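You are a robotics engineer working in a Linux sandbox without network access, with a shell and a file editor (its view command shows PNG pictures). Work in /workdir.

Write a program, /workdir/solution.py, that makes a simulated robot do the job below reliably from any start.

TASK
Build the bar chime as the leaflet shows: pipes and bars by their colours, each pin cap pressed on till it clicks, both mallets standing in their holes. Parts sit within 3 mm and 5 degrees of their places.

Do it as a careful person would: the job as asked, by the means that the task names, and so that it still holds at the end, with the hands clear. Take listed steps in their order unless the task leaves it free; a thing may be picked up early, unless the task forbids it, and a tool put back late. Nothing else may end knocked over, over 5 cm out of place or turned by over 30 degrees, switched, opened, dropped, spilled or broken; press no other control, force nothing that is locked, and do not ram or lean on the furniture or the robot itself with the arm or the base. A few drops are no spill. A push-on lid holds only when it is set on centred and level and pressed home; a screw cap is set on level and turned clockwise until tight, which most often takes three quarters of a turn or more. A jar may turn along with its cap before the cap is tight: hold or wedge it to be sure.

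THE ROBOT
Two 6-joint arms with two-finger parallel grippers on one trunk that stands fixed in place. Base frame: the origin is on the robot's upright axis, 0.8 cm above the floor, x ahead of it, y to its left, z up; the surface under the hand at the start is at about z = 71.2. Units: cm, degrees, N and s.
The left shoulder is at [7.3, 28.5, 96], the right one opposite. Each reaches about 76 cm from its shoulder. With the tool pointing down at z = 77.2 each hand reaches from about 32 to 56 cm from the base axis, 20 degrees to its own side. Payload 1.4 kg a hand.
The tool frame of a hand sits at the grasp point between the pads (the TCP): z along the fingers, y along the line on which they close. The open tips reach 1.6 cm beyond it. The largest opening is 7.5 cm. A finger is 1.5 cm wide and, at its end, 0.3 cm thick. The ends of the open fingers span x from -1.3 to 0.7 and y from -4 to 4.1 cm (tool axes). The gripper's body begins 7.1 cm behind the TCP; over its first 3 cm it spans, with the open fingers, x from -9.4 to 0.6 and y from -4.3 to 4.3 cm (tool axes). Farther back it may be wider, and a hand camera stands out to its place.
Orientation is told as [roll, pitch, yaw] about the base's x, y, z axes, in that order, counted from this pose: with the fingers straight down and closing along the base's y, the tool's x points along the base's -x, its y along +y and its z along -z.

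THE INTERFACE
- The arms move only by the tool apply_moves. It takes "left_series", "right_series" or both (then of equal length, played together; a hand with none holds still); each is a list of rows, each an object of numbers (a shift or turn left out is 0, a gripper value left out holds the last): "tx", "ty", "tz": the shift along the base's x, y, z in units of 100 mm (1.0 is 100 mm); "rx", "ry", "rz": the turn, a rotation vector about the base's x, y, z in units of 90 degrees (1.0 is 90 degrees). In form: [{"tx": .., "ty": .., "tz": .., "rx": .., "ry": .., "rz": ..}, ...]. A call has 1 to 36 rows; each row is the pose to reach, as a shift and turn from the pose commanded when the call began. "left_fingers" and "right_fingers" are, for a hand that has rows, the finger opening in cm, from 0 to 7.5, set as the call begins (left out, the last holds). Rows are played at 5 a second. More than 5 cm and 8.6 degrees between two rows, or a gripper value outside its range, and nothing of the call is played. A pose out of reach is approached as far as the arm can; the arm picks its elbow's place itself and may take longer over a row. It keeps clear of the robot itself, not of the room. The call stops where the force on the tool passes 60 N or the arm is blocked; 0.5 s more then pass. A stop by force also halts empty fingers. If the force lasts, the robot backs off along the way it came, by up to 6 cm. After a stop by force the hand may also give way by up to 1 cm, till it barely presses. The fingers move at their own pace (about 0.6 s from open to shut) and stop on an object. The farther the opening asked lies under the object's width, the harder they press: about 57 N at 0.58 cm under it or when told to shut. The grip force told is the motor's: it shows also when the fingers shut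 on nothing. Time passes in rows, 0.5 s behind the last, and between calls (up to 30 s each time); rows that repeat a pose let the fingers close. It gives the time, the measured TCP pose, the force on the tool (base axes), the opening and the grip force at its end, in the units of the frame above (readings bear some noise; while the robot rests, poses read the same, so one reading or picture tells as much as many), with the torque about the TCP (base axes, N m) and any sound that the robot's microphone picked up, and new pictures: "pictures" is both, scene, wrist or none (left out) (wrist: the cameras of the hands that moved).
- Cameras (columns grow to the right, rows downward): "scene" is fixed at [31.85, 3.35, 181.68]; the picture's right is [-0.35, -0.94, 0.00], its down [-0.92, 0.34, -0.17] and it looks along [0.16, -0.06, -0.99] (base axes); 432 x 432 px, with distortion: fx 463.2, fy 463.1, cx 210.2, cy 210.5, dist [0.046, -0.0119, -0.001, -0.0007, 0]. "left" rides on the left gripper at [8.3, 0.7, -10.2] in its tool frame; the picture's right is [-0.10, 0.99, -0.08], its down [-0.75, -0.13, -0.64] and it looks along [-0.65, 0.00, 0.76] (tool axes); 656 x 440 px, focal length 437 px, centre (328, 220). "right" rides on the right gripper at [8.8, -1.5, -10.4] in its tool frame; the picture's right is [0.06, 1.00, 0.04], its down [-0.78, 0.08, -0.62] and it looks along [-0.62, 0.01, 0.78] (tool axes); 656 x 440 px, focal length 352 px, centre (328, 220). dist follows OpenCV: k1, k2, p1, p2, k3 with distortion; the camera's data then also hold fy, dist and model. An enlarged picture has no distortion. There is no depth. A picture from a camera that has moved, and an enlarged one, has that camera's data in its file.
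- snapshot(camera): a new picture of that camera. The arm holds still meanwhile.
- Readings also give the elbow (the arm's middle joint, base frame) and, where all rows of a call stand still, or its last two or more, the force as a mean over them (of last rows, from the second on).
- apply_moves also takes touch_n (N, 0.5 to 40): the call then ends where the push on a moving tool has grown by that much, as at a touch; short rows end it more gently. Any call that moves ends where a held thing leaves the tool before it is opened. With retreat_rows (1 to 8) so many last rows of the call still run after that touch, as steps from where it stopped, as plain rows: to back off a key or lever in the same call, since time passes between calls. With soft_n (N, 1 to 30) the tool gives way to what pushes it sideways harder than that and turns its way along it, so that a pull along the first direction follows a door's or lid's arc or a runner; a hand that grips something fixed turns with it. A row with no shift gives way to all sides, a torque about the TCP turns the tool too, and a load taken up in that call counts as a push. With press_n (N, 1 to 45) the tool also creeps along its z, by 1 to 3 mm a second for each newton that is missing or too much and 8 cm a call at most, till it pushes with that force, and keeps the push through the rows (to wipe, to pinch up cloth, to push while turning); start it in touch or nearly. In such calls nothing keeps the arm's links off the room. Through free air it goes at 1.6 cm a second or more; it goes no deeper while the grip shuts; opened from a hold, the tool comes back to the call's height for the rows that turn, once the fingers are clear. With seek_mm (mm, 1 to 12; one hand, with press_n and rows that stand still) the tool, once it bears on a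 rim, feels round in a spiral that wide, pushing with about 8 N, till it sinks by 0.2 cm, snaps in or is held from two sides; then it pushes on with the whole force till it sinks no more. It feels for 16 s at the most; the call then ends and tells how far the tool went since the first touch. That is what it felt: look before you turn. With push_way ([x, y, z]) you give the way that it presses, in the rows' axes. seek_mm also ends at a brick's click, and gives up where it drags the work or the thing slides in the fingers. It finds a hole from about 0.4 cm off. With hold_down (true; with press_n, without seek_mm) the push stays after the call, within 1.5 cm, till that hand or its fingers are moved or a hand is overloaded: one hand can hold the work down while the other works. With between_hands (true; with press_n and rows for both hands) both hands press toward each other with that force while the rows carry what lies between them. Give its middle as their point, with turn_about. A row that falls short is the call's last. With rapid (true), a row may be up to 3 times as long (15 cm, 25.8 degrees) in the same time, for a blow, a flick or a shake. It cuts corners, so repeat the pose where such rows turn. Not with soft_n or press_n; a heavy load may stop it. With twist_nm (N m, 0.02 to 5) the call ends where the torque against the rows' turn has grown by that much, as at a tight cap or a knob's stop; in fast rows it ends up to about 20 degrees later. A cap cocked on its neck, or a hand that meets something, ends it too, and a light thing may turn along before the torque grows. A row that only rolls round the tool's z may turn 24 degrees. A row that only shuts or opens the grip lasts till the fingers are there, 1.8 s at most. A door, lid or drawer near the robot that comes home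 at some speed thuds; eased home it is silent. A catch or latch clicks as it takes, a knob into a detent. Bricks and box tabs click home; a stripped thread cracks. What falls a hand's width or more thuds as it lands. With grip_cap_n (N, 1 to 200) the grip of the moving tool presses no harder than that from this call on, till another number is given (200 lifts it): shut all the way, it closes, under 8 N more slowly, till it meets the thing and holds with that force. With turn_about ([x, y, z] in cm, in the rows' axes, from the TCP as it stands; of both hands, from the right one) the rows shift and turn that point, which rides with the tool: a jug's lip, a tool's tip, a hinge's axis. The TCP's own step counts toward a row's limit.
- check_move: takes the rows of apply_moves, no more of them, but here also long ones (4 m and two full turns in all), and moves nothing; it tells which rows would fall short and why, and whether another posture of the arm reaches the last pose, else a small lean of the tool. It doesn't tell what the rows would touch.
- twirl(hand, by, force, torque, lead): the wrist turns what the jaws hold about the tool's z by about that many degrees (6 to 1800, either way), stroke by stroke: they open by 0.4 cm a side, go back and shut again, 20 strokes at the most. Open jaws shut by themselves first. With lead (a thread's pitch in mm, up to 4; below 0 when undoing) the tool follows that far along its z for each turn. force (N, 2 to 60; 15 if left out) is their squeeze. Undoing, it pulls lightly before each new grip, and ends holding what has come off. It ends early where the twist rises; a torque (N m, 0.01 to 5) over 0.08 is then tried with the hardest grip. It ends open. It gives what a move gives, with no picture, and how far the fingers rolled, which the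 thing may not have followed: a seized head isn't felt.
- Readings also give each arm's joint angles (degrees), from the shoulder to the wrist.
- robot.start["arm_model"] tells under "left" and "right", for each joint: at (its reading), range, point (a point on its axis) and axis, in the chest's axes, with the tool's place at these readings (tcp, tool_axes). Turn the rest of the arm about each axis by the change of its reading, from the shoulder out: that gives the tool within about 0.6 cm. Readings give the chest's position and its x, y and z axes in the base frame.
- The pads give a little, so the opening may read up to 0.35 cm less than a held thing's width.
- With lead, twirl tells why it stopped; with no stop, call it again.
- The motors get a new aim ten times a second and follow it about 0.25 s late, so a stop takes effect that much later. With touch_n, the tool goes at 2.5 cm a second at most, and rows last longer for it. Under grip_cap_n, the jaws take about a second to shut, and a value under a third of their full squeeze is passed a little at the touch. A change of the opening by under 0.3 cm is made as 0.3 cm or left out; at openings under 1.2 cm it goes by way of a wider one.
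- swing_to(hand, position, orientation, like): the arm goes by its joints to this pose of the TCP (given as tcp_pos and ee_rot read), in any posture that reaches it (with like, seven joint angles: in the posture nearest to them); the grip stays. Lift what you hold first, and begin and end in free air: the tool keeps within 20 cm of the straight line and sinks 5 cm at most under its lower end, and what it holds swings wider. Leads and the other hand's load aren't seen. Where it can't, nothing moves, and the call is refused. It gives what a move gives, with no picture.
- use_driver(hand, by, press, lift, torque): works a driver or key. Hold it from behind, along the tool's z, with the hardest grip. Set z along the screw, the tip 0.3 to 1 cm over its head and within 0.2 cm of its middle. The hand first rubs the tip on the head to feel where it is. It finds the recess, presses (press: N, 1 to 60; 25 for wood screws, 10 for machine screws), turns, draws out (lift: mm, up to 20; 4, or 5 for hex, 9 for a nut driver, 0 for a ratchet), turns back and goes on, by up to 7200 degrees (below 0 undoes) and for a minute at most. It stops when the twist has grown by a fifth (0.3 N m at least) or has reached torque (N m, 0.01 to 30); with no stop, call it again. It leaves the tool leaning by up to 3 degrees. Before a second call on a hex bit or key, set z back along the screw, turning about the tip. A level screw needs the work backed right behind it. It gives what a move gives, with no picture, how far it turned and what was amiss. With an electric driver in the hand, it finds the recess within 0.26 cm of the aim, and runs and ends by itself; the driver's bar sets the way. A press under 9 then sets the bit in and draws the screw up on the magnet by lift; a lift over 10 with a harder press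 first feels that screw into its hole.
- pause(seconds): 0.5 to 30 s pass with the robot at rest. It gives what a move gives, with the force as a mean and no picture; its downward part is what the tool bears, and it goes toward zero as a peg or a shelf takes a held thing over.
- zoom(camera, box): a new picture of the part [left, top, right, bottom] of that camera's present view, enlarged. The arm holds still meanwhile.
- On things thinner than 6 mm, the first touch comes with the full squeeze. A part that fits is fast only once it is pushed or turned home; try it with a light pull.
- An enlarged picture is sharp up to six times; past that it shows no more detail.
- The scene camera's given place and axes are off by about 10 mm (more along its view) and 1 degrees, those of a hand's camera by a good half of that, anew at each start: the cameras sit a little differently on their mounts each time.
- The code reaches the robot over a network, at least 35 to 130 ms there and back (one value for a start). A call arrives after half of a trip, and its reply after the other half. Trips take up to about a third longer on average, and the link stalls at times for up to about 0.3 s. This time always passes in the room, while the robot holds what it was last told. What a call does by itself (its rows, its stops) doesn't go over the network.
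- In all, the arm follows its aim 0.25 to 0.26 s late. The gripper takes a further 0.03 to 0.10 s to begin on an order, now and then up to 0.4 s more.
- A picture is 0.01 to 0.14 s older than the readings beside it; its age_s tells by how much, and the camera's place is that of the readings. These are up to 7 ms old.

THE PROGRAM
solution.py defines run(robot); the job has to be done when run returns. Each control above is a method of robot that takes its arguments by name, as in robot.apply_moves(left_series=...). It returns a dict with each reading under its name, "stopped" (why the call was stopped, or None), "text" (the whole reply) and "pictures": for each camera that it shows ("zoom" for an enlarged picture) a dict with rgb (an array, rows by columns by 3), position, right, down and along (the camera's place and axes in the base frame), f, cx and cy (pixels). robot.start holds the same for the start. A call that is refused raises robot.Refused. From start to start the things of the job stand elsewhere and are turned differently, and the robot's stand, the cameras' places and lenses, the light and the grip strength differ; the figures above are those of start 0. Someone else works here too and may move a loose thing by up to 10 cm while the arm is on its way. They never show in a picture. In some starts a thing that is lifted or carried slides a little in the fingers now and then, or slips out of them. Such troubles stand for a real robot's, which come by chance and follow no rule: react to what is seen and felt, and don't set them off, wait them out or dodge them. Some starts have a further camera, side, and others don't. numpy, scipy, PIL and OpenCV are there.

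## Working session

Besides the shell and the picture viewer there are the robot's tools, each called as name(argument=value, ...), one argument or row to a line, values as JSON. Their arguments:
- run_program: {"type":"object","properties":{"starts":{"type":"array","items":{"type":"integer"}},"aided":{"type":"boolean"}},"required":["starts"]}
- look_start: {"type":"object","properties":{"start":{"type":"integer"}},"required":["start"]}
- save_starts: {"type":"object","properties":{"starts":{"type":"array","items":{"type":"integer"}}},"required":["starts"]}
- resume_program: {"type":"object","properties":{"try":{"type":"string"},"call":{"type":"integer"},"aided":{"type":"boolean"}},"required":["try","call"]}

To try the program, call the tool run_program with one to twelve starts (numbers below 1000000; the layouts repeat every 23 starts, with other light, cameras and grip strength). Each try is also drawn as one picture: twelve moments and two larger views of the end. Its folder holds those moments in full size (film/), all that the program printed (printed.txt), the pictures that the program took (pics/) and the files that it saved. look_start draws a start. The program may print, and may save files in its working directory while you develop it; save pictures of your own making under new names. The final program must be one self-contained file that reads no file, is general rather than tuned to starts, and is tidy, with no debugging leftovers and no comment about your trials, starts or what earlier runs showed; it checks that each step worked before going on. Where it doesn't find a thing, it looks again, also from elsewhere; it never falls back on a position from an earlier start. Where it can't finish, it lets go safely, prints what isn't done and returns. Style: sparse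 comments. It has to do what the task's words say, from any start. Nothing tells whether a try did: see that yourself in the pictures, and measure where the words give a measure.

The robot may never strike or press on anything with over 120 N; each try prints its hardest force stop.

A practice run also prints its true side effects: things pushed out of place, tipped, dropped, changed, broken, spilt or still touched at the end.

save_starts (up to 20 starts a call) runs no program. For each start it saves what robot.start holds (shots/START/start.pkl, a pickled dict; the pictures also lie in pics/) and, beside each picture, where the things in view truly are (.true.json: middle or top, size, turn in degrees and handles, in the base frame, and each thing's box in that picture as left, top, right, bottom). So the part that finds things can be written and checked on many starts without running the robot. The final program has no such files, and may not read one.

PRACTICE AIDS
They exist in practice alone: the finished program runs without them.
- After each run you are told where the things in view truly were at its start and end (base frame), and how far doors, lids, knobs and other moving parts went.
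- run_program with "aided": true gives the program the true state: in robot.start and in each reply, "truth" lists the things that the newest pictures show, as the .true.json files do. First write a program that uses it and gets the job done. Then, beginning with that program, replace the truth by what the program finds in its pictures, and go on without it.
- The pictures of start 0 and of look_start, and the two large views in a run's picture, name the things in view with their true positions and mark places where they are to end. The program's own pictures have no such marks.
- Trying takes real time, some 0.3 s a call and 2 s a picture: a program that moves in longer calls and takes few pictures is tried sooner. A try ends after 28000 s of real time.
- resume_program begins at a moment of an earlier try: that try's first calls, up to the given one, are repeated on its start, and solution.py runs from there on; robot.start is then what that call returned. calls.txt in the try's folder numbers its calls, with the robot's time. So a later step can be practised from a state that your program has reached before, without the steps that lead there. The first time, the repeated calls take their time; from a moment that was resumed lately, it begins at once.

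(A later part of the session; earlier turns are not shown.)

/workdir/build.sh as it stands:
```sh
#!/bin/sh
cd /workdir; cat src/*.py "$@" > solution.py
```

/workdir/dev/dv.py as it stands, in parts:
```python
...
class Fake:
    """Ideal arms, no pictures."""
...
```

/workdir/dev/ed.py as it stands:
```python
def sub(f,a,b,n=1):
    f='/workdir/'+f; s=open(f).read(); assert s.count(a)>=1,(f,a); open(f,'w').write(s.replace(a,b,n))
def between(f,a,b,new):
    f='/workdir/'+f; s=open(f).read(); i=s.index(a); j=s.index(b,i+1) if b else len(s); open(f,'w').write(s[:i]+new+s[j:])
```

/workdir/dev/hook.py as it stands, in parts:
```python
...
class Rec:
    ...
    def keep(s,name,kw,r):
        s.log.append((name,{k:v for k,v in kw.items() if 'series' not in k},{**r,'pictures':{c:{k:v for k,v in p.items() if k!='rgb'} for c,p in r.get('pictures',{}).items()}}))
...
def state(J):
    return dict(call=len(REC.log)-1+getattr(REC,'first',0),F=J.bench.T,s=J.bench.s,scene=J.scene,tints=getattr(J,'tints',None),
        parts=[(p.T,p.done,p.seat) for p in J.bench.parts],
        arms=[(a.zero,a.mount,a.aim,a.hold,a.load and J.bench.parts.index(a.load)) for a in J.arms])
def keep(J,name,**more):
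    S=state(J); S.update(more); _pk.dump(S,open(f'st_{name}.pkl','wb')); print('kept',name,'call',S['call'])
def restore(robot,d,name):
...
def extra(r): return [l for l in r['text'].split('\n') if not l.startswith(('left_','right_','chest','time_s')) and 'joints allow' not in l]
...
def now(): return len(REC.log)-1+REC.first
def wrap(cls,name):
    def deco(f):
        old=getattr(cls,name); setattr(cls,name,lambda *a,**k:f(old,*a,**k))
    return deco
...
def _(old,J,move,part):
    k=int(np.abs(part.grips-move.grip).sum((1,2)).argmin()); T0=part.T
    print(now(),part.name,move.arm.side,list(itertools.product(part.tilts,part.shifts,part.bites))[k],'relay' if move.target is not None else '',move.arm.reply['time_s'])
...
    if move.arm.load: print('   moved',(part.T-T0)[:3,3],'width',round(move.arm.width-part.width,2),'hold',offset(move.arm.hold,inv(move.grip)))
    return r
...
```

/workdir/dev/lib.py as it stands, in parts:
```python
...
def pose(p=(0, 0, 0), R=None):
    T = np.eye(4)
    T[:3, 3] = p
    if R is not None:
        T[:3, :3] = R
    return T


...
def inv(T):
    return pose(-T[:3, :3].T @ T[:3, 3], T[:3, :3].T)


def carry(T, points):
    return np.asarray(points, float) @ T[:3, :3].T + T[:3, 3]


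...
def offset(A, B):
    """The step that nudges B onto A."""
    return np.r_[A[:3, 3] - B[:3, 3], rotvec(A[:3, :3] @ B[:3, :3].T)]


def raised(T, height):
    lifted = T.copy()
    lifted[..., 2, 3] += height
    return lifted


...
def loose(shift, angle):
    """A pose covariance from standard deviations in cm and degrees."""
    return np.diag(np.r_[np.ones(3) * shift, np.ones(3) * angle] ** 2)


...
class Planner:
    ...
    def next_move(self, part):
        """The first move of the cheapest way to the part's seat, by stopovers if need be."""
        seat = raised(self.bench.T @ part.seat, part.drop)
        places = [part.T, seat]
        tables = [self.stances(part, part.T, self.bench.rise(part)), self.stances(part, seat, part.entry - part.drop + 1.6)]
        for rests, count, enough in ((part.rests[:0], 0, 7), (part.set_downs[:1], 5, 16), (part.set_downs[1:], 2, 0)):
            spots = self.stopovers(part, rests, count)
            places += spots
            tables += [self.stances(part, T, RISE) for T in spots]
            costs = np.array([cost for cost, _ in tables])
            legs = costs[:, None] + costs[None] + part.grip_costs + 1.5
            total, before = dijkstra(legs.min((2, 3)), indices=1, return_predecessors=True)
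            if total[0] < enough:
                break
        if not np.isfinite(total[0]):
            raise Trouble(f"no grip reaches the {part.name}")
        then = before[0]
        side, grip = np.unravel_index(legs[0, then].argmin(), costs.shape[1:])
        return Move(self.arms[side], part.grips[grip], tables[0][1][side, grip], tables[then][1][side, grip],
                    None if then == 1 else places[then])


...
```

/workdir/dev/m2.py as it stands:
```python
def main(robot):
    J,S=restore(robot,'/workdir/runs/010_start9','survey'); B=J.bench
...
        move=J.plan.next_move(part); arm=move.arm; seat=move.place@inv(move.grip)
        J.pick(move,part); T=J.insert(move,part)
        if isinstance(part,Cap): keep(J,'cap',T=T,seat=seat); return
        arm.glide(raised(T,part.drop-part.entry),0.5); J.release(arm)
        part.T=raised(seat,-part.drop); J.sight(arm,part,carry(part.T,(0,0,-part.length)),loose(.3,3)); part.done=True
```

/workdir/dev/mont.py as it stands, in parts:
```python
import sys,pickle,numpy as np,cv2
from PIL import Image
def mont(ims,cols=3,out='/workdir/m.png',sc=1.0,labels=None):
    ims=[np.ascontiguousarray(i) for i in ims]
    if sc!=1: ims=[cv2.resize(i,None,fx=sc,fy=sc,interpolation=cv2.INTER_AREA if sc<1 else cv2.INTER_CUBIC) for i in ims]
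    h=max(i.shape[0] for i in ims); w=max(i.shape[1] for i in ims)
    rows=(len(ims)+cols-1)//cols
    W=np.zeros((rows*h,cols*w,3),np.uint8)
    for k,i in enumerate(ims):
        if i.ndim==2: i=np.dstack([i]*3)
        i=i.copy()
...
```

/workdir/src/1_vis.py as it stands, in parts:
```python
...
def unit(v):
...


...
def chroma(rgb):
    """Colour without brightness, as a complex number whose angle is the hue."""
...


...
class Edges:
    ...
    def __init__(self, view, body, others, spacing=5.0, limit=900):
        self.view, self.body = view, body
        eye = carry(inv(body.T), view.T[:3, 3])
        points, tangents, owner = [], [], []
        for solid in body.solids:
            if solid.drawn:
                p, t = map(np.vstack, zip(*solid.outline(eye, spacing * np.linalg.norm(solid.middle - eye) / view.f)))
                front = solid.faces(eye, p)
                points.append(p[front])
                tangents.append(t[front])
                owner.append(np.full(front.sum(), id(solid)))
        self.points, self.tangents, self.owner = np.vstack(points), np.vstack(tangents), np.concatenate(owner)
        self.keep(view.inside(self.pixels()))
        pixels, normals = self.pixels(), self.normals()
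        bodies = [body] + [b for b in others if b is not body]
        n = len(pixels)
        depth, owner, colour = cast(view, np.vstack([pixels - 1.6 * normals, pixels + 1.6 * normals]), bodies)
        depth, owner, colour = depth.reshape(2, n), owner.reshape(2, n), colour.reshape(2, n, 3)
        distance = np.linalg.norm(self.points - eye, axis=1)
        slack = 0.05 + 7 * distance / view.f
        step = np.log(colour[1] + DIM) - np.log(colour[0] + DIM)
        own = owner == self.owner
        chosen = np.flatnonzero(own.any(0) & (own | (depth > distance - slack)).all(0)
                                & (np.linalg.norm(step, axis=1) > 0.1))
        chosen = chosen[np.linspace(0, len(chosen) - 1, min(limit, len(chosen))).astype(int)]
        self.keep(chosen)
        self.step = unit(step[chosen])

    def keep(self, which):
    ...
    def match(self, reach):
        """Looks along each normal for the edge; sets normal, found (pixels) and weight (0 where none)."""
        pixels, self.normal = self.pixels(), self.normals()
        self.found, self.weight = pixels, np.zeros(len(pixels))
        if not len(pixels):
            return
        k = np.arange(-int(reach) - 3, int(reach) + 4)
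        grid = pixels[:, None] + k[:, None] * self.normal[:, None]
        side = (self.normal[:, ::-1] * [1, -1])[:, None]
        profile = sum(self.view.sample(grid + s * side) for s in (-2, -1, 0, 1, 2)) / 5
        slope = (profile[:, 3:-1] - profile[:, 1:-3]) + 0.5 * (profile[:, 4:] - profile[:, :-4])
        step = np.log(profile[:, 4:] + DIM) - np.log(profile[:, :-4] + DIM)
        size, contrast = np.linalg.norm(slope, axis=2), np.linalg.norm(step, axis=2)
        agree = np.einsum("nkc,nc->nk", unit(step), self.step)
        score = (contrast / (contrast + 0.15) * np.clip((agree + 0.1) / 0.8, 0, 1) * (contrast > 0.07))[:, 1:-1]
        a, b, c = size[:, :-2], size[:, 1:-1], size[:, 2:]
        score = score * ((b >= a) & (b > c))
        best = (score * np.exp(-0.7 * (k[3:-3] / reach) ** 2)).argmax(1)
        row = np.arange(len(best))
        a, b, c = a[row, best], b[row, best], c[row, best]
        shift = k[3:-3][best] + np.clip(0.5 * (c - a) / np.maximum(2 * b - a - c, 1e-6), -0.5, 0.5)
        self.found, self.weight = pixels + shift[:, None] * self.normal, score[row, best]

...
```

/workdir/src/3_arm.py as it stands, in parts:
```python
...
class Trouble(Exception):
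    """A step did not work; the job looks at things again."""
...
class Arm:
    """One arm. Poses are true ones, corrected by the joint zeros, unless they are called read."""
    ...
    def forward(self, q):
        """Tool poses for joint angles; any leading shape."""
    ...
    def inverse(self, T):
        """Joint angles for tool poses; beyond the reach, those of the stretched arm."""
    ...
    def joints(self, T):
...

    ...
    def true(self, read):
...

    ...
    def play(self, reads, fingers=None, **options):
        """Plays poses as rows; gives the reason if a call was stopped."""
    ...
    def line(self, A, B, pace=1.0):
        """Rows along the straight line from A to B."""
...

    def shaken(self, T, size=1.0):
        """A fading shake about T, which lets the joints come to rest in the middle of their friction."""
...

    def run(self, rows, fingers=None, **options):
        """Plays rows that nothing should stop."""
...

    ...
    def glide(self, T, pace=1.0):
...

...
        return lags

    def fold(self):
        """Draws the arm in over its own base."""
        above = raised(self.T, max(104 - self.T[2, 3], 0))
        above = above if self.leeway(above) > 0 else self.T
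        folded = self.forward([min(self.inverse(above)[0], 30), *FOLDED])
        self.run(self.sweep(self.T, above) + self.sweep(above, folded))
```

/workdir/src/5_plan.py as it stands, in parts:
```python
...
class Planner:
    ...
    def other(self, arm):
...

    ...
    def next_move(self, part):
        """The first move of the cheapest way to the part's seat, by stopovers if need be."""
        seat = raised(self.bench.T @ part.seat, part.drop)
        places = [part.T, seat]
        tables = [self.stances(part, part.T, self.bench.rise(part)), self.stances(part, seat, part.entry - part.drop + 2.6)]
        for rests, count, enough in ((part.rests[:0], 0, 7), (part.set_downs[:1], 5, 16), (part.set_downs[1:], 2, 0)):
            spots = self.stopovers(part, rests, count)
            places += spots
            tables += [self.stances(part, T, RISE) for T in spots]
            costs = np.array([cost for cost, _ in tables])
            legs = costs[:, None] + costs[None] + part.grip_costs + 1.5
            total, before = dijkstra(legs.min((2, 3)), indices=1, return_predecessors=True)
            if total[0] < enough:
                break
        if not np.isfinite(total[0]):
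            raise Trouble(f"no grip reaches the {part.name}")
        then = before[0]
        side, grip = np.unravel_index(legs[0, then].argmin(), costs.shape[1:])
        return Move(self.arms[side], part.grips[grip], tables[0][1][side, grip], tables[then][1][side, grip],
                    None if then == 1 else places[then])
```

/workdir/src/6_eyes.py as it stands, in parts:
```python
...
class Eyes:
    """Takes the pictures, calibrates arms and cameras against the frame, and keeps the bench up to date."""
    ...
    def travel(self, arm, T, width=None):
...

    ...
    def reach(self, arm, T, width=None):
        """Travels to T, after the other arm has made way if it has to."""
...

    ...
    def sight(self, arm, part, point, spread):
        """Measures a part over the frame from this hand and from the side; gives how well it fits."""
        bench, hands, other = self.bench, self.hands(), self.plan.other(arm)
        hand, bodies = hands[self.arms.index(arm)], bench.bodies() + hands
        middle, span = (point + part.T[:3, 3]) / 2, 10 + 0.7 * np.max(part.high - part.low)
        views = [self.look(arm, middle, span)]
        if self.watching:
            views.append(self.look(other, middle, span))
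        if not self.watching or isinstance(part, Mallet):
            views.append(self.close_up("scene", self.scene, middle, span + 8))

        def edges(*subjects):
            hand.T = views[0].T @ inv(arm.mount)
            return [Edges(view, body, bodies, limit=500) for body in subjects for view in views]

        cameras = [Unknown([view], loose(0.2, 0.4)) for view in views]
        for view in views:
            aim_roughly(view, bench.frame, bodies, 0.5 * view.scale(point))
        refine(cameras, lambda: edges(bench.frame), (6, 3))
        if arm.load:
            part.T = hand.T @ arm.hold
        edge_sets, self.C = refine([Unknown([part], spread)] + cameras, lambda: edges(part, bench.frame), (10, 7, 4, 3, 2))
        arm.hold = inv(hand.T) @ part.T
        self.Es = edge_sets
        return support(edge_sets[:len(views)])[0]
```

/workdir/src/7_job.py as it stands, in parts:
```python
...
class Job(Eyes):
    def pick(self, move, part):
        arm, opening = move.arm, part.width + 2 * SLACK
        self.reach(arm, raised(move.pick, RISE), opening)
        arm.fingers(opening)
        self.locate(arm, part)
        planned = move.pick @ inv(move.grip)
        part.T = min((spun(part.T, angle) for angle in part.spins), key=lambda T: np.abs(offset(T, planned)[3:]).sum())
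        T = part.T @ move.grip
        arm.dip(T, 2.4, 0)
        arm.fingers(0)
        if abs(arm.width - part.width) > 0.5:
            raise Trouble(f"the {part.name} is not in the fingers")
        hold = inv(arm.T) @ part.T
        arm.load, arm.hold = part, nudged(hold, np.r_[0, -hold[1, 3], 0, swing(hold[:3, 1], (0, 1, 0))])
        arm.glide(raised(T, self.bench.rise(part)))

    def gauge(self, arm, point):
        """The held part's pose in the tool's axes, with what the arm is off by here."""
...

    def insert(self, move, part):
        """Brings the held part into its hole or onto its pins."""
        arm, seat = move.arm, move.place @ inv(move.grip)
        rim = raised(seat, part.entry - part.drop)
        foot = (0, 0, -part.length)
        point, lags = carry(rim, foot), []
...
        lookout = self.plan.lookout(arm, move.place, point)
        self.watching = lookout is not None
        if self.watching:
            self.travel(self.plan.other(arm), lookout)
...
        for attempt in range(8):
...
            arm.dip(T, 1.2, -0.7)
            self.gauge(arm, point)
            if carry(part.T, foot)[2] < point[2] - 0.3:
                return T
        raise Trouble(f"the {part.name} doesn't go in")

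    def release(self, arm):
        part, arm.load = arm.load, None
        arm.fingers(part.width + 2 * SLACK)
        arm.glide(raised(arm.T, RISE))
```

resume_program(
  try="010_start9",
  call=62,
)

```text
start 9: the program ran to its end; ended at 177 s after 53 calls; force stops 0; side effects: none; picture: runs/014_start9/film.png
truly, at the start (base frame, cm): red collared pipe middle [51.3, -17.0, 76.1], turned -140.0 degrees; red tone bar middle [36.9, 37.9, 73.8], turned -82.0 degrees; orange collared pipe middle [52.4, -10.7, 75.7], turned -14.0 degrees; orange tone bar middle [35.4, 48.8, 73.8], turned -82.0 degrees; yellow collared pipe middle [51.4, -21.7, 75.3], turned -78.0 degrees; yellow tone bar middle [37.7, 32.5, 73.8], turned -82.0 degrees; green collared pipe middle [43.8, -20.4, 74.8], turned -82.0 degrees; green tone bar middle [36.2, 43.4, 73.8], turned -82.0 degrees; blue collared pipe middle [39.0, -13.2, 74.6], turned -94.0 degrees; blue tone bar middle [40.0, 12.8, 73.8], turned -172.0 degrees; purple collared pipe middle [37.6, -3.2, 74.2], turned -119.0 degrees; purple tone bar middle [34.4, 12.0, 73.8], turned 8.0 degrees; chime mallet middle [55.9, -8.5, 81.0], turned -82.0 degrees; chime mallet middle [57.1, -17.3, 81.0], turned -82.0 degrees; pin cap middle [27.3, 1.4, 71.8], turned 144.0 degrees; pin cap middle [35.5, -5.9, 73.1], turned -105.0 degrees
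truly, at the end (base frame, cm): red collared pipe middle [51.3, -17.0, 76.1], turned -140.0 degrees; red tone bar middle [36.9, 37.9, 73.8], turned -82.0 degrees; orange collared pipe middle [52.4, -10.7, 75.7], turned -14.0 degrees; orange tone bar middle [35.4, 48.8, 73.8], turned -82.0 degrees; yellow collared pipe middle [51.4, -21.7, 75.3], turned -78.0 degrees; yellow tone bar middle [37.7, 32.5, 73.8], turned -82.0 degrees; green collared pipe middle [43.8, -20.4, 74.8], turned -82.0 degrees; green tone bar middle [36.2, 43.4, 73.8], turned -82.0 degrees; blue collared pipe middle [39.0, -13.2, 74.6], turned -94.0 degrees; blue tone bar middle [40.0, 12.8, 73.8], turned -172.0 degrees; purple collared pipe middle [55.0, 4.8, 79.6], turned -82.0 degrees; purple tone bar middle [55.1, 4.7, 82.1], turned 98.0 degrees; chime mallet middle [55.9, -8.5, 81.0], turned -82.0 degrees; chime mallet middle [57.1, -17.3, 81.0], turned -82.0 degrees; pin cap middle [27.3, 1.4, 71.8], turned 144.0 degrees; pin cap middle [35.5, -5.9, 73.1], turned -105.0 degrees
[array([ 37.86, -31.79,  71.75]), array([ 29.89, -22.95,  71.75]), array([26.5 ,  1.24, 71.74]), array([45.79, 25.45, 80.55]), array([ 32.79, -12.16,  73.06]), array([34.61, -6.1 , 73.06])] [np.float64(1.0), np.float64(1.0), np.float64(1.0), np.float64(0.0), np.float64(1.0), np.float64(1.0)]
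62 purple pipe left (25, 0, 0.8)  82.2
   moved [-0.09 -0.25  0.23] width -0.09 hold [ 0.21  0.    0.22  0.    0.36 -0.  ]
   sight 74 [0.78, 0.45, 0.9, 0.81] foot [-0.15 -0.18  2.08] lean [-0.5  0.2] dhold [ 0.  -0.  -0.  -0.  -0.1  0. ] lag [-0.11 -0.05  0.37]
   sight 78 [0.87, 0.58, 0.9, 0.78] foot [ 0.04  0.07 -0.44] lean [-0.4  0.2] dhold [ 0.   0.   0.  -0.1 -0.   0. ] lag [-0.02 -0.02  0.26]
   sight 83 [0.96, 0.99, 0.87, 0.82] foot [0.05 0.05 0.05] lean [ 0.  -0.1] dhold  lag [ 0.05  0.08 -0.44]
83 purple bar left (18, -2, 1.35)  119.7
   moved [ 0.12 -0.8   0.73] width -0.08 hold [ 0.11  0.    0.06  0.    0.27 -0.  ]
   sight 95 [0.95, 0.93, 0.83, 0.9] foot [-0.51 -0.1   1.8 ] lean [-2.1  0.4] dhold [ 0.5 -0.  -0.3  0.4 -2.  -0.1] lag [-0.01  0.    0.03]
   sight 99 [0.94, 0.91, 0.84, 0.86] foot [-0.33 -0.25  0.04] lean [ 0.1 -0. ] dhold [ 0.   0.  -0.   0.   0.1 -0.1] lag [-0.18 -0.16  0.72]
   sight 103 [0.98, 0.91, 0.83, 0.87] foot [-0.39 -0.09 -0.01] lean [ 1.  -0.4] dhold [ 0.   0.   0.  -0.1  0.3 -0. ] lag [-0.19 -0.03 -0.42]
   sight 107 [0.96, 0.8, 0.85, 0.85] foot [-0.    0.07 -1.4 ] lean [ 1.1 -0.8] dhold [ 0.  -0.   0.  -0.1  0.2  0.1] lag [-0.22  0.01 -0.63]
   sight 112 [0.97, 0.92, 0.82, 0.86] foot [0.09 0.   0.05] lean [ 0.1 -0. ] dhold  lag [0.16 0.18 0.07]
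112 pin cap left (45, 0, 1.15)  170.2
Traceback (most recent call last):
  File "solution.py", line 1513, in run
    try: main(REC)
         ~~~~^^^^^
  File "solution.py", line 1568, in main
    J.pick(move,part); T=J.insert(move,part)
    ~~~~~~^^^^^^^^^^^
  File "solution.py", line 1548, in <lambda>
    old=getattr(cls,name); setattr(cls,name,lambda *a,**k:f(old,*a,**k))
                                                          ~^^^^^^^^^^^^
  File "solution.py", line 1559, in _
    r=old(J,move,part)
  File "solution.py", line 1444, in pick
    self.locate(arm, part)
    ~~~~~~~~~~~^^^^^^^^^^^
  File "solution.py", line 1407, in locate
    raise Trouble(f"the {part.name} is not where it was")
<run_path>.Trouble: the pin cap is not where it was

calls 54 real 102 cpu 8 MB 133
```

```bash
cd /workdir/dev; python3 - <<'E'
from ed import *
between('src/7_job.py','        foot = (0, 0, -part.length)\n','    def release','''        foot = (0, 0, -part.length)
        point, lags = carry(rim, foot), []
        self.reach(arm, raised(rim, 2.6) @ inv(arm.hold))
        part.T = raised(rim, 1.5)
        lookout = self.plan.lookout(arm, move.place, point)
        self.watching = lookout is not None
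        if self.watching:
            self.travel(self.plan.other(arm), lookout)
        T = rim @ inv(arm.hold)
        for attempt in range(8):
            lags += arm.dip(T, 2.6, 1.5, carry(arm.hold, foot))
            T = pose(-np.mean(lags, axis=0)) @ rim @ inv(self.gauge(arm, point))
            arm.dip(T, 1.2, -0.7)
            self.gauge(arm, point)
            if carry(part.T, foot)[2] < point[2] - 0.3:
                return T
        raise Trouble(f"the {part.name} doesn't go in")

''')
between('src/3_arm.py','    def dip(','    def fold','''    def dip(self, T, start, end, point=(0, 0, 0)):
        """Settles at the height start over T and sinks slowly to end; gives how far point lagged after each."""
        above, lags = raised(T, start), []
        for rows in (self.line(self.true(self.aim), above, 0.7) + self.shaken(above),
                     self.line(above, raised(T, end), 0.3)):
            self.run(rows)
            lags.append(carry(self.read, point) - carry(self.aim, point))
        return lags

''')
sub('src/5_plan.py','part.entry - part.drop + 1.6','part.entry - part.drop + 2.6')
open('/workdir/dev/hook.py','a').write('''@wrap(Arm,'dip')
def _(old,a,*k):
    r=old(a,*k); print('   dip',k[1:3],*r); return r
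''')
sub('dev/hook.py',"    r=old(J,move,part)\n","    _pk.dump(state(J),open(f'st_{now()}.pkl','wb')); r=old(J,move,part)\n")
open('/workdir/dev/m2.py','w').write('''def main(robot):
    J,S=restore(robot,'/workdir/runs/010_start9','survey'); B=J.bench
    B.caps[2].seat=B.pins[5]; B.caps[3].T=None
    for part in [B.pipes[5],B.bars[5],B.caps[2]]:
        move=J.plan.next_move(part); arm=move.arm; seat=move.place@inv(move.grip)
        J.pick(move,part); T=J.insert(move,part)
        if isinstance(part,Cap): keep(J,'cap',T=T,seat=seat); return
        arm.glide(raised(T,part.drop-part.entry),0.5); J.release(arm)
        part.T=raised(seat,-part.drop); J.sight(arm,part,carry(part.T,(0,0,-part.length)),loose(.3,3)); part.done=True
''')
E
cd ..; ./build.sh dev/hook.py dev/m2.py
```

```text
(no output)
```

resume_program(
  try="010_start9",
  call=62,
)

```text
start 9: the program ran to its end; ended at 220 s after 73 calls; force stops 0; side effects: chime cap1 is still touched; picture: runs/015_start9/film.png
truly, at the start (base frame, cm): red collared pipe middle [51.3, -17.0, 76.1], turned -140.0 degrees; red tone bar middle [36.9, 37.9, 73.8], turned -82.0 degrees; orange collared pipe middle [52.4, -10.7, 75.7], turned -14.0 degrees; orange tone bar middle [35.4, 48.8, 73.8], turned -82.0 degrees; yellow collared pipe middle [51.4, -21.7, 75.3], turned -78.0 degrees; yellow tone bar middle [37.7, 32.5, 73.8], turned -82.0 degrees; green collared pipe middle [43.8, -20.4, 74.8], turned -82.0 degrees; green tone bar middle [36.2, 43.4, 73.8], turned -82.0 degrees; blue collared pipe middle [39.0, -13.2, 74.6], turned -94.0 degrees; blue tone bar middle [40.0, 12.8, 73.8], turned -172.0 degrees; purple collared pipe middle [37.6, -3.2, 74.2], turned -119.0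 degrees; purple tone bar middle [34.4, 12.0, 73.8], turned 8.0 degrees; chime mallet middle [55.9, -8.5, 81.0], turned -82.0 degrees; chime mallet middle [57.1, -17.3, 81.0], turned -82.0 degrees; pin cap middle [27.3, 1.4, 71.8], turned 144.0 degrees; pin cap middle [35.5, -5.9, 73.1], turned -105.0 degrees
truly, at the end (base frame, cm): red collared pipe middle [51.3, -17.0, 76.1], turned -140.0 degrees; red tone bar middle [36.9, 37.9, 73.8], turned -82.0 degrees; orange collared pipe middle [52.4, -10.7, 75.7], turned -14.0 degrees; orange tone bar middle [35.4, 48.8, 73.8], turned -82.0 degrees; yellow collared pipe middle [51.4, -21.7, 75.3], turned -78.0 degrees; yellow tone bar middle [37.7, 32.5, 73.8], turned -82.0 degrees; green collared pipe middle [43.8, -20.4, 74.8], turned -82.0 degrees; green tone bar middle [36.2, 43.4, 73.8], turned -82.0 degrees; blue collared pipe middle [39.0, -13.2, 74.6], turned -94.0 degrees; blue tone bar middle [40.0, 12.8, 73.8], turned -172.0 degrees; purple collared pipe middle [55.0, 4.7, 79.6], turned -82.0 degrees; purple tone bar middle [54.9, 4.8, 82.1], turned 98.0 degrees; chime mallet middle [55.9, -8.5, 81.0], turned -82.0 degrees; chime mallet middle [57.1, -17.3, 81.0], turned -82.0 degrees; pin cap middle [51.3, 4.2, 85.6], turned 166.0 degrees; pin cap middle [35.5, -5.9, 73.1], turned -105.0 degrees
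[ 0.06 -0.19  1.84] lean [0.1 0.4] dhold [-0.   0.  -0.  -0.   0.1  0. ] lag [-0.01 -0.18  0.2 ]
   dip (1.2, -0.7) [-0.1  -0.03 -0.21] [ 0.01 -0.04  0.56]
   sight 87 [0.88, 0.67, 0.9, 0.8] foot [ 0.11  0.03 -0.13] lean [-0.6  0.3] dhold [-0.   0.   0.  -0.  -0.2  0. ] lag [ 0.04 -0.05  0.56]
   dip (2.6, 1.5) [ 0.03 -0.02 -0.01] [ 0.08 -0.11  0.25]
   sight 91 [0.71, 0.42, 0.9, 0.81] foot [0.18 0.02 1.77] lean [-0.3  0.1] dhold [-0.   0.   0.  -0.2 -0.   0.1] lag [ 0.08 -0.11  0.25]
   dip (1.2, -0.7) [ 0.03 -0.04  0.28] [0.06 0.02 0.41]
   sight 95 [0.83, 0.68, 0.91, 0.8] foot [ 0.07  0.02 -0.34] lean [-0.1  0.2] dhold [ 0.  -0.   0.   0.2  0.1 -0.1] lag [0.07 0.01 0.4 ]
   sight 100 [0.97, 0.95, 0.89, 0.81] foot [ 0.   -0.01  0.05] lean [-0.2 -0.1] dhold  lag [-0.25  0.08 -0.56]
100 purple bar left (18, -2, 1.35)  152.8
   dip (2.4, 0) [-0.12  0.09 -0.08] [ 0.09 -0.07  0.16]
   moved [ 0.16 -0.72  0.71] width -0.08 hold [ 0.11  0.    0.12  0.    0.15 -0.  ]
   dip (2.6, 1.5) [-0.06 -0.09 -0.34] [-0.13  0.01 -0.36]
   sight 113 [0.95, 0.94, 0.82, 0.89] foot [-0.62 -0.2   1.32] lean [-1.4 -0.3] dhold [ 0.4 -0.  -0.3  0.2 -1.9  0.3] lag [-0.13  0.01 -0.34]
   dip (1.2, -0.7) [-0.22 -0.08 -0.46] [-0.16 -0.03 -0.64]
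   sight 117 [0.95, 0.87, 0.87, 0.84] foot [-0.1   0.08 -1.04] lean [ 0.7 -0. ] dhold [ 0.   0.  -0.   0.1  0.1 -0.1] lag [-0.18 -0.03 -0.65]
   sight 122 [1.0, 0.87, 0.84, 0.87] foot [-0.05  0.05  0.06] lean [ 0.1 -0. ] dhold  lag [ 0.09 -0.05  0.27]
122 pin cap left (18, 0, 1.15)  193.4
   dip (2.4, 0) [-0.06  0.01 -0.03] [ 0.05 -0.1   0.26]
   moved [-0.1  -0.43  0.31] width -0.14 hold [0.18 0.   0.18 0.   0.22 0.  ]
   dip (2.6, 1.5) [-0.13  0.02 -0.26] [ 0.01  0.09 -0.01]
   sight 135 [0.41, 0.09, 0.92, 0.73] foot [-0.02  0.    1.5 ] lean [-0. -1.] dhold [ 0.  -0.   0.  -0.4  0.5  0.1] lag [ 0.01  0.09 -0.01]
Traceback (most recent call last):
  File "solution.py", line 1513, in run
    try: main(REC)
         ~~~~^^^^^
  File "solution.py", line 1570, in main
    J.pick(move,part); T=J.insert(move,part)
                         ~~~~~~~~^^^^^^^^^^^
  File "solution.py", line 1482, in insert
    T = pose(-np.mean(lags, axis=0)) @ rim @ inv(self.gauge(arm, point))
                                                 ~~~~~~~~~~^^^^^^^^^^^^
  File "solution.py", line 1464, in gauge
    raise Trouble(f"the {part.name} is not to be seen in the fingers")
<run_path>.Trouble: the pin cap is not to be seen in the fingers

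calls 74 real 150 cpu 11 MB 139
```

```bash
cd /workdir; head -12 runs/015_start9/printed.txt; python3 -c "
import cv2,numpy as np
cv2.imwrite('m.png',np.vstack([cv2.imread(f'runs/015_start9/o{k}.png') for k in ('087','113','135')]))"
```

```text
62 purple pipe left (25, 0, 0.8)  82.2
   dip (2.4, 0) [ 0.07 -0.02  0.05] [ 0.08 -0.1   0.37]
   moved [-0.07 -0.3   0.19] width -0.09 hold [ 0.28  0.    0.23  0.    0.46 -0.  ]
   dip (2.6, 1.5) [-0.12 -0.02 -0.22] [-0.04 -0.05 -0.03]
   sight 75 [0.75, 0.41, 0.91, 0.82] foot [-0.09 -0.01  1.61] lean [-0.1 -0.5] dhold [ 0.   0.  -0.1 -0.3  0.   0.2] lag [-0.04 -0.05 -0.02]
   dip (1.2, -0.7) [-0.1   0.15 -0.22] [-0.11 -0.    0.36]
   sight 79 [0.87, 0.62, 0.9, 0.8] foot [ 0.04  0.08 -0.22] lean [-0.2  0.1] dhold [ 0.  -0.  -0.   0.2  0.  -0.1] lag [-0.09  0.    0.36]
   dip (2.6, 1.5) [-0.14 -0.08 -0.06] [-0.01 -0.18  0.2 ]
   sight 83 [0.76, 0.4, 0.88, 0.81] foot [ 0.06 -0.19  1.84] lean [0.1 0.4] dhold [-0.   0.  -0.  -0.   0.1  0. ] lag [-0.01 -0.18  0.2 ]
   dip (1.2, -0.7) [-0.1  -0.03 -0.21] [ 0.01 -0.04  0.56]
   sight 87 [0.88, 0.67, 0.9, 0.8] foot [ 0.11  0.03 -0.13] lean [-0.6  0.3] dhold [-0.   0.   0.  -0.  -0.2  0. ] lag [ 0.04 -0.05  0.56]
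   dip (2.6, 1.5) [ 0.03 -0.02 -0.01] [ 0.08 -0.11  0.25]
```

View /workdir/m.png

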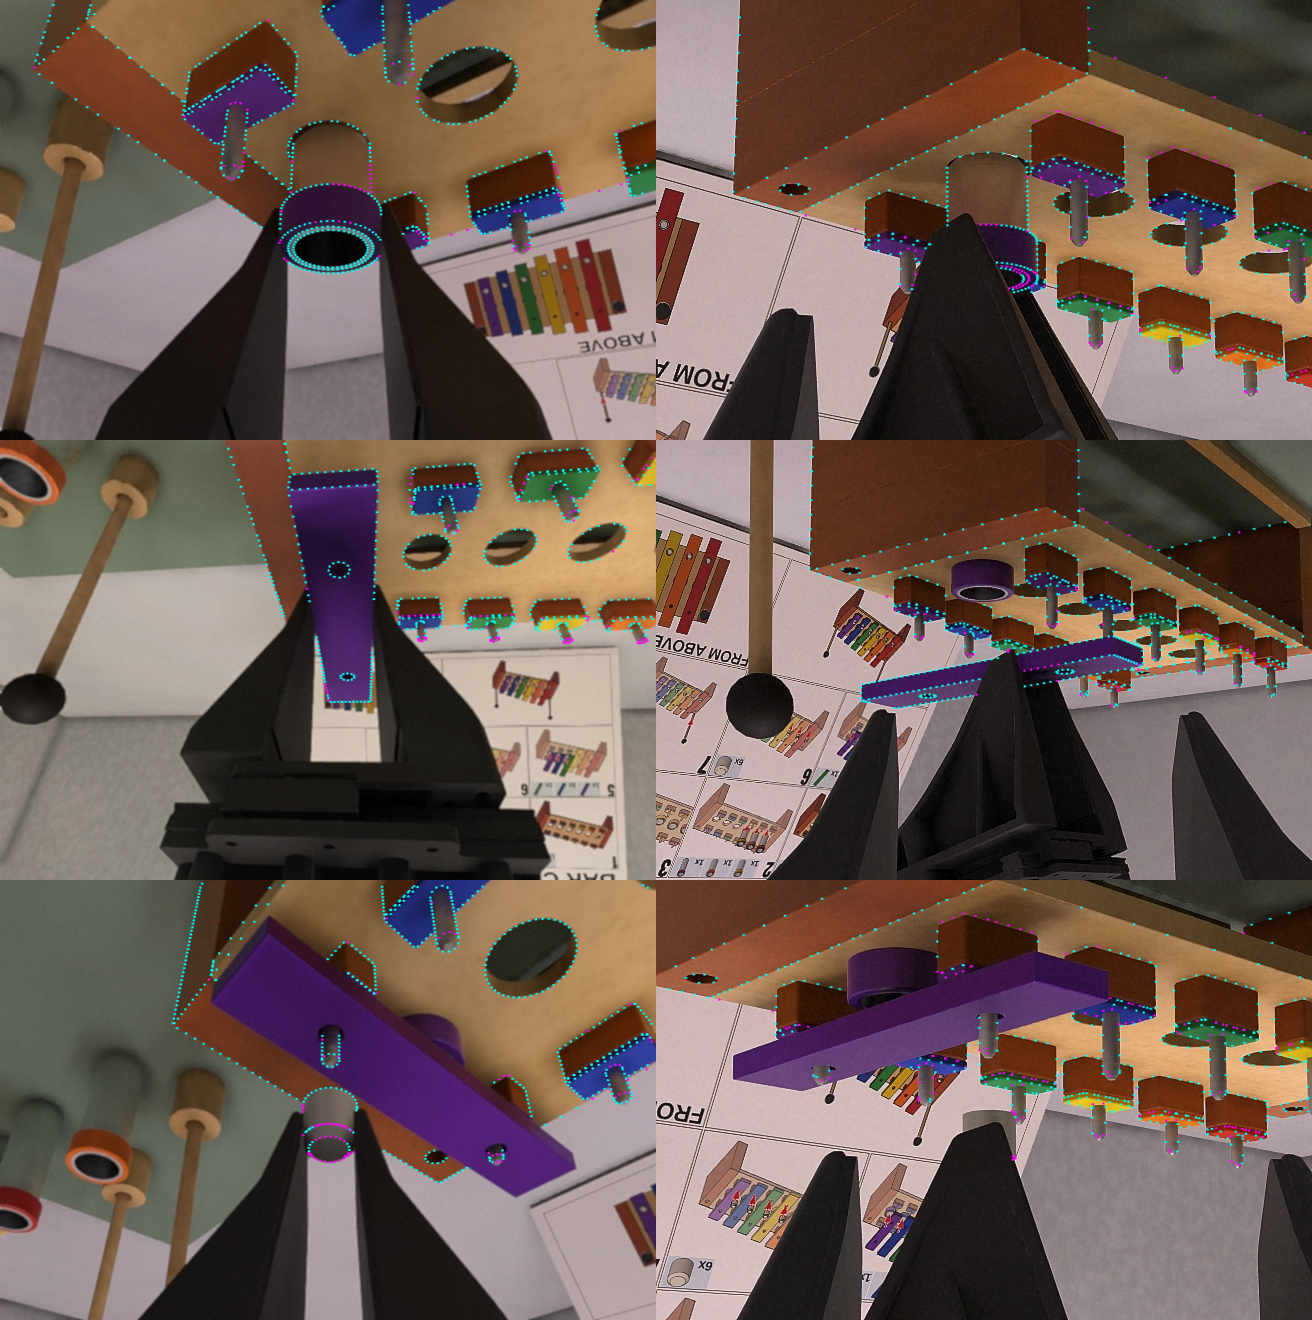

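```bash
cd /workdir/dev; python3 - <<'E'
from ed import *
sub('src/1_vis.py','''        chosen = np.flatnonzero(own.any(0) & (own | (depth > distance - slack)).all(0)
                                & (np.linalg.norm(step, axis=1) > 0.1))
''','''        size = np.linalg.norm(step, axis=1)
        grey = (owner[0] != owner[1]) & (size < 1.5) & (abs(chroma(colour)) < 0.12).all(0)
        chosen = np.flatnonzero(own.any(0) & (own | (depth > distance - slack)).all(0) & (grey | (size > 0.1)))
''')
sub('src/1_vis.py','        self.step = unit(step[chosen])\n','        self.step, self.grey = unit(step[chosen]), grey[chosen]\n')
sub('src/1_vis.py','''        agree = np.einsum("nkc,nc->nk", unit(step), self.step)
''','''        agree = np.einsum("nkc,nc->nk", unit(step), self.step)
        agree[self.grey] = np.maximum(agree[self.grey], 0.6)  # grey on grey may be lighter or darker
''')
sub('src/6_eyes.py','10 + 0.7 * np.max','7.5 + 0.9 * np.max')
sub('src/7_job.py','arm.dip(T, 2.4, 0)','arm.dip(T, 2.4, -0.15)')
sub('src/7_job.py','arm.dip(T, 1.2, -0.7)','arm.dip(T, 1.2, -1.0)')
sub('src/7_job.py','point[2] - 0.3','point[2] - 0.2')
open('/workdir/dev/m2.py','w').write('''def main(robot):
    J,S=restore(robot,'/workdir/runs/015_start9','122'); B=J.bench
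    part=B.caps[2]
    move=J.plan.next_move(part); arm=move.arm; seat=move.place@inv(move.grip)
    J.pick(move,part); T=J.insert(move,part)
    keep(J,'cap',T=T,seat=seat); D=[]
    for d in (1.5,2.2,3,4):
        st=arm.play(arm.line(arm.true(arm.aim),raised(T,-d),0.5)+[arm.forward(arm.joints(raised(T,-d)))]*4); r=arm.reply
        print(d,st,extra(r),r['left_mean force'],r['left_torque'],arm.inverse(arm.aim)-arm.inverse(arm.read))
        J.gauge(arm,carry(seat,(0,0,-part.length)))
        D.append((arm.aim,arm.read,r['left_mean force'],r['left_torque']))
    _pk.dump(D,open('D.pkl','wb'))
''')
E
cd ..; ./build.sh dev/hook.py dev/m2.py
```

```text
(no output)
```

resume_program(
  try="015_start9",
  call=122,
)

```text
start 9: the program ran to its end; ended at 255 s after 37 calls; force stops 0; side effects: chime cap1 is still touched; picture: runs/016_start9/film.png
truly, at the start (base frame, cm): red collared pipe middle [51.3, -17.0, 76.1], turned -140.0 degrees; red tone bar middle [36.9, 37.9, 73.8], turned -82.0 degrees; orange collared pipe middle [52.4, -10.7, 75.7], turned -14.0 degrees; orange tone bar middle [35.4, 48.8, 73.8], turned -82.0 degrees; yellow collared pipe middle [51.4, -21.7, 75.3], turned -78.0 degrees; yellow tone bar middle [37.7, 32.5, 73.8], turned -82.0 degrees; green collared pipe middle [43.8, -20.4, 74.8], turned -82.0 degrees; green tone bar middle [36.2, 43.4, 73.8], turned -82.0 degrees; blue collared pipe middle [39.0, -13.2, 74.6], turned -94.0 degrees; blue tone bar middle [40.0, 12.8, 73.8], turned -172.0 degrees; purple collared pipe middle [37.6, -3.2, 74.2], turned -119.0 degrees; purple tone bar middle [34.4, 12.0, 73.8], turned 8.0 degrees; chime mallet middle [55.9, -8.5, 81.0], turned -82.0 degrees;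 chime mallet middle [57.1, -17.3, 81.0], turned -82.0 degrees; pin cap middle [27.3, 1.4, 71.8], turned 144.0 degrees; pin cap middle [35.5, -5.9, 73.1], turned -105.0 degrees
truly, at the end (base frame, cm): red collared pipe middle [51.3, -17.0, 76.1], turned -140.0 degrees; red tone bar middle [36.9, 37.9, 73.8], turned -82.0 degrees; orange collared pipe middle [52.4, -10.7, 75.7], turned -14.0 degrees; orange tone bar middle [35.4, 48.8, 73.8], turned -82.0 degrees; yellow collared pipe middle [51.4, -21.7, 75.3], turned -78.0 degrees; yellow tone bar middle [37.7, 32.5, 73.8], turned -82.0 degrees; green collared pipe middle [43.8, -20.4, 74.8], turned -82.0 degrees; green tone bar middle [36.2, 43.3, 73.8], turned -82.0 degrees; blue collared pipe middle [39.0, -13.2, 74.6], turned -94.0 degrees; blue tone bar middle [40.0, 12.8, 73.8], turned -172.0 degrees; purple collared pipe middle [55.0, 4.7, 79.6], turned -82.0 degrees; purple tone bar middle [54.9, 4.7, 82.1], turned 98.0 degrees; chime mallet middle [55.9, -8.5, 81.0], turned -82.0 degrees; chime mallet middle [57.1, -17.3, 81.0], turned -82.0 degrees; pin cap middle [51.3, 4.2, 83.3], turned 163.0 degrees; pin cap middle [35.5, -5.9, 73.1], turned -105.0 degrees
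122 pin cap left (18, 0, 1.15)  193.6
   dip (2.4, -0.15) [-0.12  0.12 -0.05] [-0.02 -0.05  0.23]
   moved [-0.08 -0.5   0.27] width -0.16 hold [ 0.11  0.    0.06  0.    0.36 -0.  ]
   dip (2.6, 1.5) [-0.07  0.06 -0.28] [-0.07  0.05 -0.2 ]
   sight 135 [0.76, 0.95, 0.92, 0.64] foot [-0.15  0.03  1.41] lean [ 0.4 -1.3] dhold [ 0.   0.  -0.1 -0.6  0.9  0.2] lag [-0.07  0.05 -0.19]
   dip (1.2, -1.0) [ 0.03 -0.09  0.2 ] [ 0.11 -0.25  0.78]
   sight 139 [0.74, 0.89, 0.88, 0.64] foot [ 0.26 -0.25  0.06] lean [-0.3  0.8] dhold [-0.   0.   0.   0.4 -0.2 -0.1] lag [ 0.12 -0.26  0.78]
   dip (2.6, 1.5) [ 0.07 -0.04 -0.04] [ 0.01 -0.09  0.14]
   sight 143 [0.69, 0.95, 0.93, 0.62] foot [ 0.11 -0.06  1.93] lean [-0.   0.7] dhold [ 0.  -0.  -0.  -0.1 -0.2  0. ] lag [ 0.01 -0.09  0.14]
   dip (1.2, -1.0) [-0.03 -0.03 -0.13] [-0.05 -0.02  0.19]
   sight 147 [0.54, 0.92, 0.89, 0.62] foot [-0.02 -0.03 -0.73] lean [0.2 0.3] dhold [ 0.  -0.   0.   0.4  0.1 -0.1] lag [-0.04 -0.02  0.19]
kept cap call 147
1.5 None [] [-2.79, 1.64, 1.78] [0.01, 0.05, 0.0] [-0.03  0.5   0.46 -0.8   0.    0.07]
   sight 150 [0.58, 0.94, 0.88, 0.63] foot [-0.02 -0.03  0.27] lean [0.4 0. ] dhold [-0.  -0.   0.  -0.1  0.3  0. ] lag [-0.01 -0.02  0.61]
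2.2 None [] [-1.09, 0.7, 4.06] [0.05, 0.15, 0.0] [-0.02  0.88  1.26 -1.86 -0.02 -0.02]
   sight 153 [0.58, 0.92, 0.89, 0.61] foot [ 0.01 -0.02  0.26] lean [ 0.2 -0.1] dhold [-0.  -0.   0.  -0.1  0.   0. ] lag [ 0.02 -0.03  1.26]
3 None [] [3.1, -1.46, 9.44] [0.11, 0.12, 0.03] [-0.    1.6   1.64 -2.67  0.05  0.08]
   sight 156 [0.56, 0.89, 0.89, 0.6] foot [ 0.02 -0.02  0.26] lean [-0.1  0.3] dhold [ 0.   0.  -0.   0.1 -0.2 -0.1] lag [ 0.06 -0.05  2.02]
4 None [] [0.05, 0.03, 10.83] [0.08, 0.19, 0.03] [-0.01  2.9   1.31 -3.12 -0.04 -0.04]
   sight 159 [0.59, 0.92, 0.88, 0.63] foot [ 0.03 -0.02  0.25] lean [-0.6  0.7] dhold [ 0.   0.   0.   0.1 -0.  -0. ] lag [ 0.05 -0.03  2.95]
calls 38 real 85 cpu 8 MB 138
```

```bash
cd /workdir
cat > dev/m3.py <<'E'
def main(robot):
    J,S=restore(robot,'/workdir/runs/016_start9','cap'); B=J.bench; arm=J.arms[0]; part=arm.load; T,seat=S['T'],S['seat']; J.watching=True; D=[]
    for d in (3,5,7,9,11,12.5,6,1.2):
        st=arm.play(arm.line(arm.true(arm.aim),raised(T,-d),0.7)+[arm.forward(arm.joints(raised(T,-d)))]*3); r=arm.reply
        print(d,st,extra(r),r.get('left_mean force',r['left_force']),r['left_torque'],arm.inverse(arm.aim)-arm.inverse(arm.read),[k for k in r if not k.startswith(('left','right','chest'))][3:])
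        J.sight(arm,part,carry(seat,(0,0,-part.length)),loose(.2,3))
        D.append((arm.aim,arm.read,r.get('left_mean force',r['left_force']),r['left_torque']))
        if st: break
    _pk.dump(D,open('D.pkl','wb'))
E
./build.sh dev/hook.py dev/m3.py
```

```text
(no output)
```

resume_program(
  try="016_start9",
  call=147,
)

```text
start 9: the program ran to its end; ended at 268 s after 24 calls; force stops 0; side effects: chime cap1 is still touched; picture: runs/017_start9/film.png
truly, at the start (base frame, cm): red collared pipe middle [51.3, -17.0, 76.1], turned -140.0 degrees; red tone bar middle [36.9, 37.9, 73.8], turned -82.0 degrees; orange collared pipe middle [52.4, -10.7, 75.7], turned -14.0 degrees; orange tone bar middle [35.4, 48.8, 73.8], turned -82.0 degrees; yellow collared pipe middle [51.4, -21.7, 75.3], turned -78.0 degrees; yellow tone bar middle [37.7, 32.5, 73.8], turned -82.0 degrees; green collared pipe middle [43.8, -20.4, 74.8], turned -82.0 degrees; green tone bar middle [36.2, 43.4, 73.8], turned -82.0 degrees; blue collared pipe middle [39.0, -13.2, 74.6], turned -94.0 degrees; blue tone bar middle [40.0, 12.8, 73.8], turned -172.0 degrees; purple collared pipe middle [37.6, -3.2, 74.2], turned -119.0 degrees; purple tone bar middle [34.4, 12.0, 73.8], turned 8.0 degrees; chime mallet middle [55.9, -8.5, 81.0], turned -82.0 degrees; chime mallet middle [57.1, -17.3, 81.0], turned -82.0 degrees; pin cap middle [27.3, 1.4, 71.8], turned 144.0 degrees; pin cap middle [35.5, -5.9, 73.1], turned -105.0 degrees
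truly, at the end (base frame, cm): red collared pipe middle [51.3, -17.0, 76.1], turned -140.0 degrees; red tone bar middle [37.0, 37.9, 73.8], turned -82.0 degrees; orange collared pipe middle [52.4, -10.7, 75.7], turned -14.0 degrees; orange tone bar middle [35.5, 48.7, 73.8], turned -82.0 degrees; yellow collared pipe middle [51.4, -21.7, 75.3], turned -78.0 degrees; yellow tone bar middle [37.8, 32.5, 73.8], turned -82.0 degrees; green collared pipe middle [43.8, -20.4, 74.8], turned -82.0 degrees; green tone bar middle [36.2, 43.3, 73.8], turned -82.0 degrees; blue collared pipe middle [39.1, -13.2, 74.6], turned -94.0 degrees; blue tone bar middle [40.1, 12.8, 73.8], turned -172.0 degrees; purple collared pipe middle [54.9, 4.6, 79.6], turned -82.0 degrees; purple tone bar middle [54.8, 4.7, 82.1], turned 98.0 degrees; chime mallet middle [55.9, -8.5, 81.0], turned -82.0 degrees; chime mallet middle [57.2, -17.4, 81.0], turned -82.0 degrees; pin cap middle [51.2, 4.2, 83.2], turned 160.0 degrees; pin cap middle [35.5, -5.9, 73.1], turned -104.0 degrees
3 None [] [4.33, -2.24, 8.92] [0.08, 0.15, -0.01] [-0.05  1.39  2.08 -3.09  0.01  0.04] ['pictures']
   sight 150 [0.59, 0.92, 0.89, 0.64] foot [ 0.02 -0.02  0.26] lean [-0.1  0.1] dhold [ 0.  -0.  -0.  -0.2  0.1  0.1] lag [ 0.02 -0.07  2.03]
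5 None [] [1.45, -0.72, 14.25] [0.13, 0.19, 0.01] [-0.03  3.12  3.11 -5.43 -0.04  0.04] ['pictures']
   sight 153 [0.55, 0.94, 0.89, 0.62] foot [ 0.03 -0.02  0.25] lean [-0.3  0.6] dhold [-0.   0.   0.   0.2 -0.1 -0.1] lag [ 0.07 -0.06  3.87]
7 None ['heard: snap'] [-2.32, 1.44, 19.78] [0.22, 0.25, -0.01] [-0.05  5.74  2.3  -6.33  0.04 -0.01] ['heard', 'pictures']
   sight 156 [0.55, 0.89, 0.87, 0.64] foot [-0.01  0.01  0.14] lean [-0.2  0.2] dhold [ 0.  -0.  -0.  -0.1  1.3  0. ] lag [ 0.06 -0.1   5.66]
9 None [] [-5.67, 3.15, 24.71] [0.17, 0.24, -0.01] [ 0.02  7.74  2.98 -8.6   0.07 -0.05] ['pictures']
   sight 159 [0.68, 0.94, 0.87, 0.61] foot [-0.02  0.01  0.15] lean [ 1.4 -1.2] dhold [ 0.  -0.   0.  -0.2  2.7  0. ] lag [ 0.19 -0.12  7.56]
11 None [] [-9.21, 5.67, 29.2] [0.09, 0.15, -0.01] [  0.02   9.76   3.3  -10.83   0.18  -0.05] ['pictures']
   sight 162 [0.69, 0.84, 0.87, 0.6] foot [-0.02  0.01  0.14] lean [ 3.9 -2.6] dhold [-0.  -0.  -0.   0.3  3.1 -0.3] lag [ 0.2  -0.16  9.3 ]
12.5 None [] [-14.71, 8.58, 32.92] [0.07, 0.13, -0.01] [ -0.02  11.11   3.11 -12.18   0.24  -0.08] ['pictures']
   sight 165 [0.52, 0.0, 0.26, 0.63] foot [ 0.35 -0.07 -0.49] lean [ 5.1 -6.4] dhold [-0.2  0.1  0.2 -3.6  3.1  1.7] lag [ 0.12 -0.19 10.28]
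6 None [] [-10.12, 6.1, 13.15] [0.0, 0.02, 0.0] [ 0.08  5.14  0.94 -3.8   0.33 -0.18] ['pictures']
   sight 168 [0.63, 0.85, 0.86, 0.62] foot [-0.02  0.02  0.14] lean [ 3.5 -2.3] dhold [ 0.1 -0.1 -0.3  3.4 -3.7 -1.6] lag [ 0.2  -0.17  4.64]
1.2 None [] [-5.07, 2.56, -0.54] [-0.11, -0.12, -0.02] [ 0.12  0.21  0.04 -0.34  0.56  0.03] ['pictures']
   sight 171 [0.61, 0.83, 0.89, 0.65] foot [-0.02  0.02  0.15] lean [ 3.2 -1.5] dhold [ 0.   0.  -0.  -0.1 -3.1  0.1] lag [-0.11 -0.02  0.19]
calls 25 real 95 cpu 6 MB 133
```

```bash
cd /workdir/dev; cat ../src/*.py > lib.py; cat > h1.py <<'E'
from dv import *
a=Arm(Fake(9),'left')
D=pickle.load(open('/workdir/runs/016_start9/D.pkl','rb'))+pickle.load(open('/workdir/runs/017_start9/D.pkl','rb'))
X=[];Y=[]
for aim,read,f,t in D:
    q=a.inverse(read); J=np.array([offset(a.forward(q+.01*e),read)/.01 for e in np.eye(6)])  # per degree
    tau=-(J[:,:3]@f*57.3/100+J[:,3:]@t); e=a.inverse(aim)-q; X.append(e);Y.append(tau); print(e,tau)
X=np.array(X);Y=np.array(Y); print((X*Y).sum(0)/(X*X).sum(0)*57.3)
E
python3 h1.py
```

```text
[-0.03  0.5   0.46 -0.8   0.    0.07] [ 0.01  0.48 -0.42 -0.75  0.02 -0.02]
[-0.02  0.88  1.26 -1.86 -0.02 -0.02] [ 0.03  1.74  0.68 -0.29  0.03 -0.02]
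[-0.    1.6   1.64 -2.67  0.05  0.08] [ 0.19  4.97  3.56  1.08 -0.08  0.01]
[-0.01  2.9   1.31 -3.12 -0.04 -0.04] [ 0.06  5.23  3.01  0.31  0.02 -0.04]
[-0.05  1.39  2.08 -3.09  0.01  0.04] [ 0.12  4.86  3.79  1.39 -0.02  0.03]
[-0.03  3.12  3.11 -5.43 -0.04  0.04] [ 0.07  7.11  4.42  0.8  -0.02  0.  ]
[-0.05  5.74  2.3  -6.33  0.04 -0.01] [ 0.03  9.29  4.78 -0.01 -0.03  0.01]
[ 0.02  7.74  2.98 -8.6   0.07 -0.05] [-0.08 11.37  5.24 -0.59  0.05 -0.02]
[  0.02   9.76   3.3  -10.83   0.18  -0.05] [ 0.12 13.22  5.44 -1.27  0.02 -0.03]
[ -0.02  11.11   3.11 -12.18   0.24  -0.08] [-0.02 14.26  4.67 -2.57  0.09 -0.07]
[ 0.08  5.14  0.94 -3.8   0.33 -0.18] [ 0.09  5.21  0.55 -2.16  0.02 -0.05]
[ 0.12  0.21  0.04 -0.34  0.56  0.03] [-0.2  -0.76 -1.56 -1.23  0.1  -0.03]
[-50.43  80.69  94.01   5.98   9.03  17.94]
```

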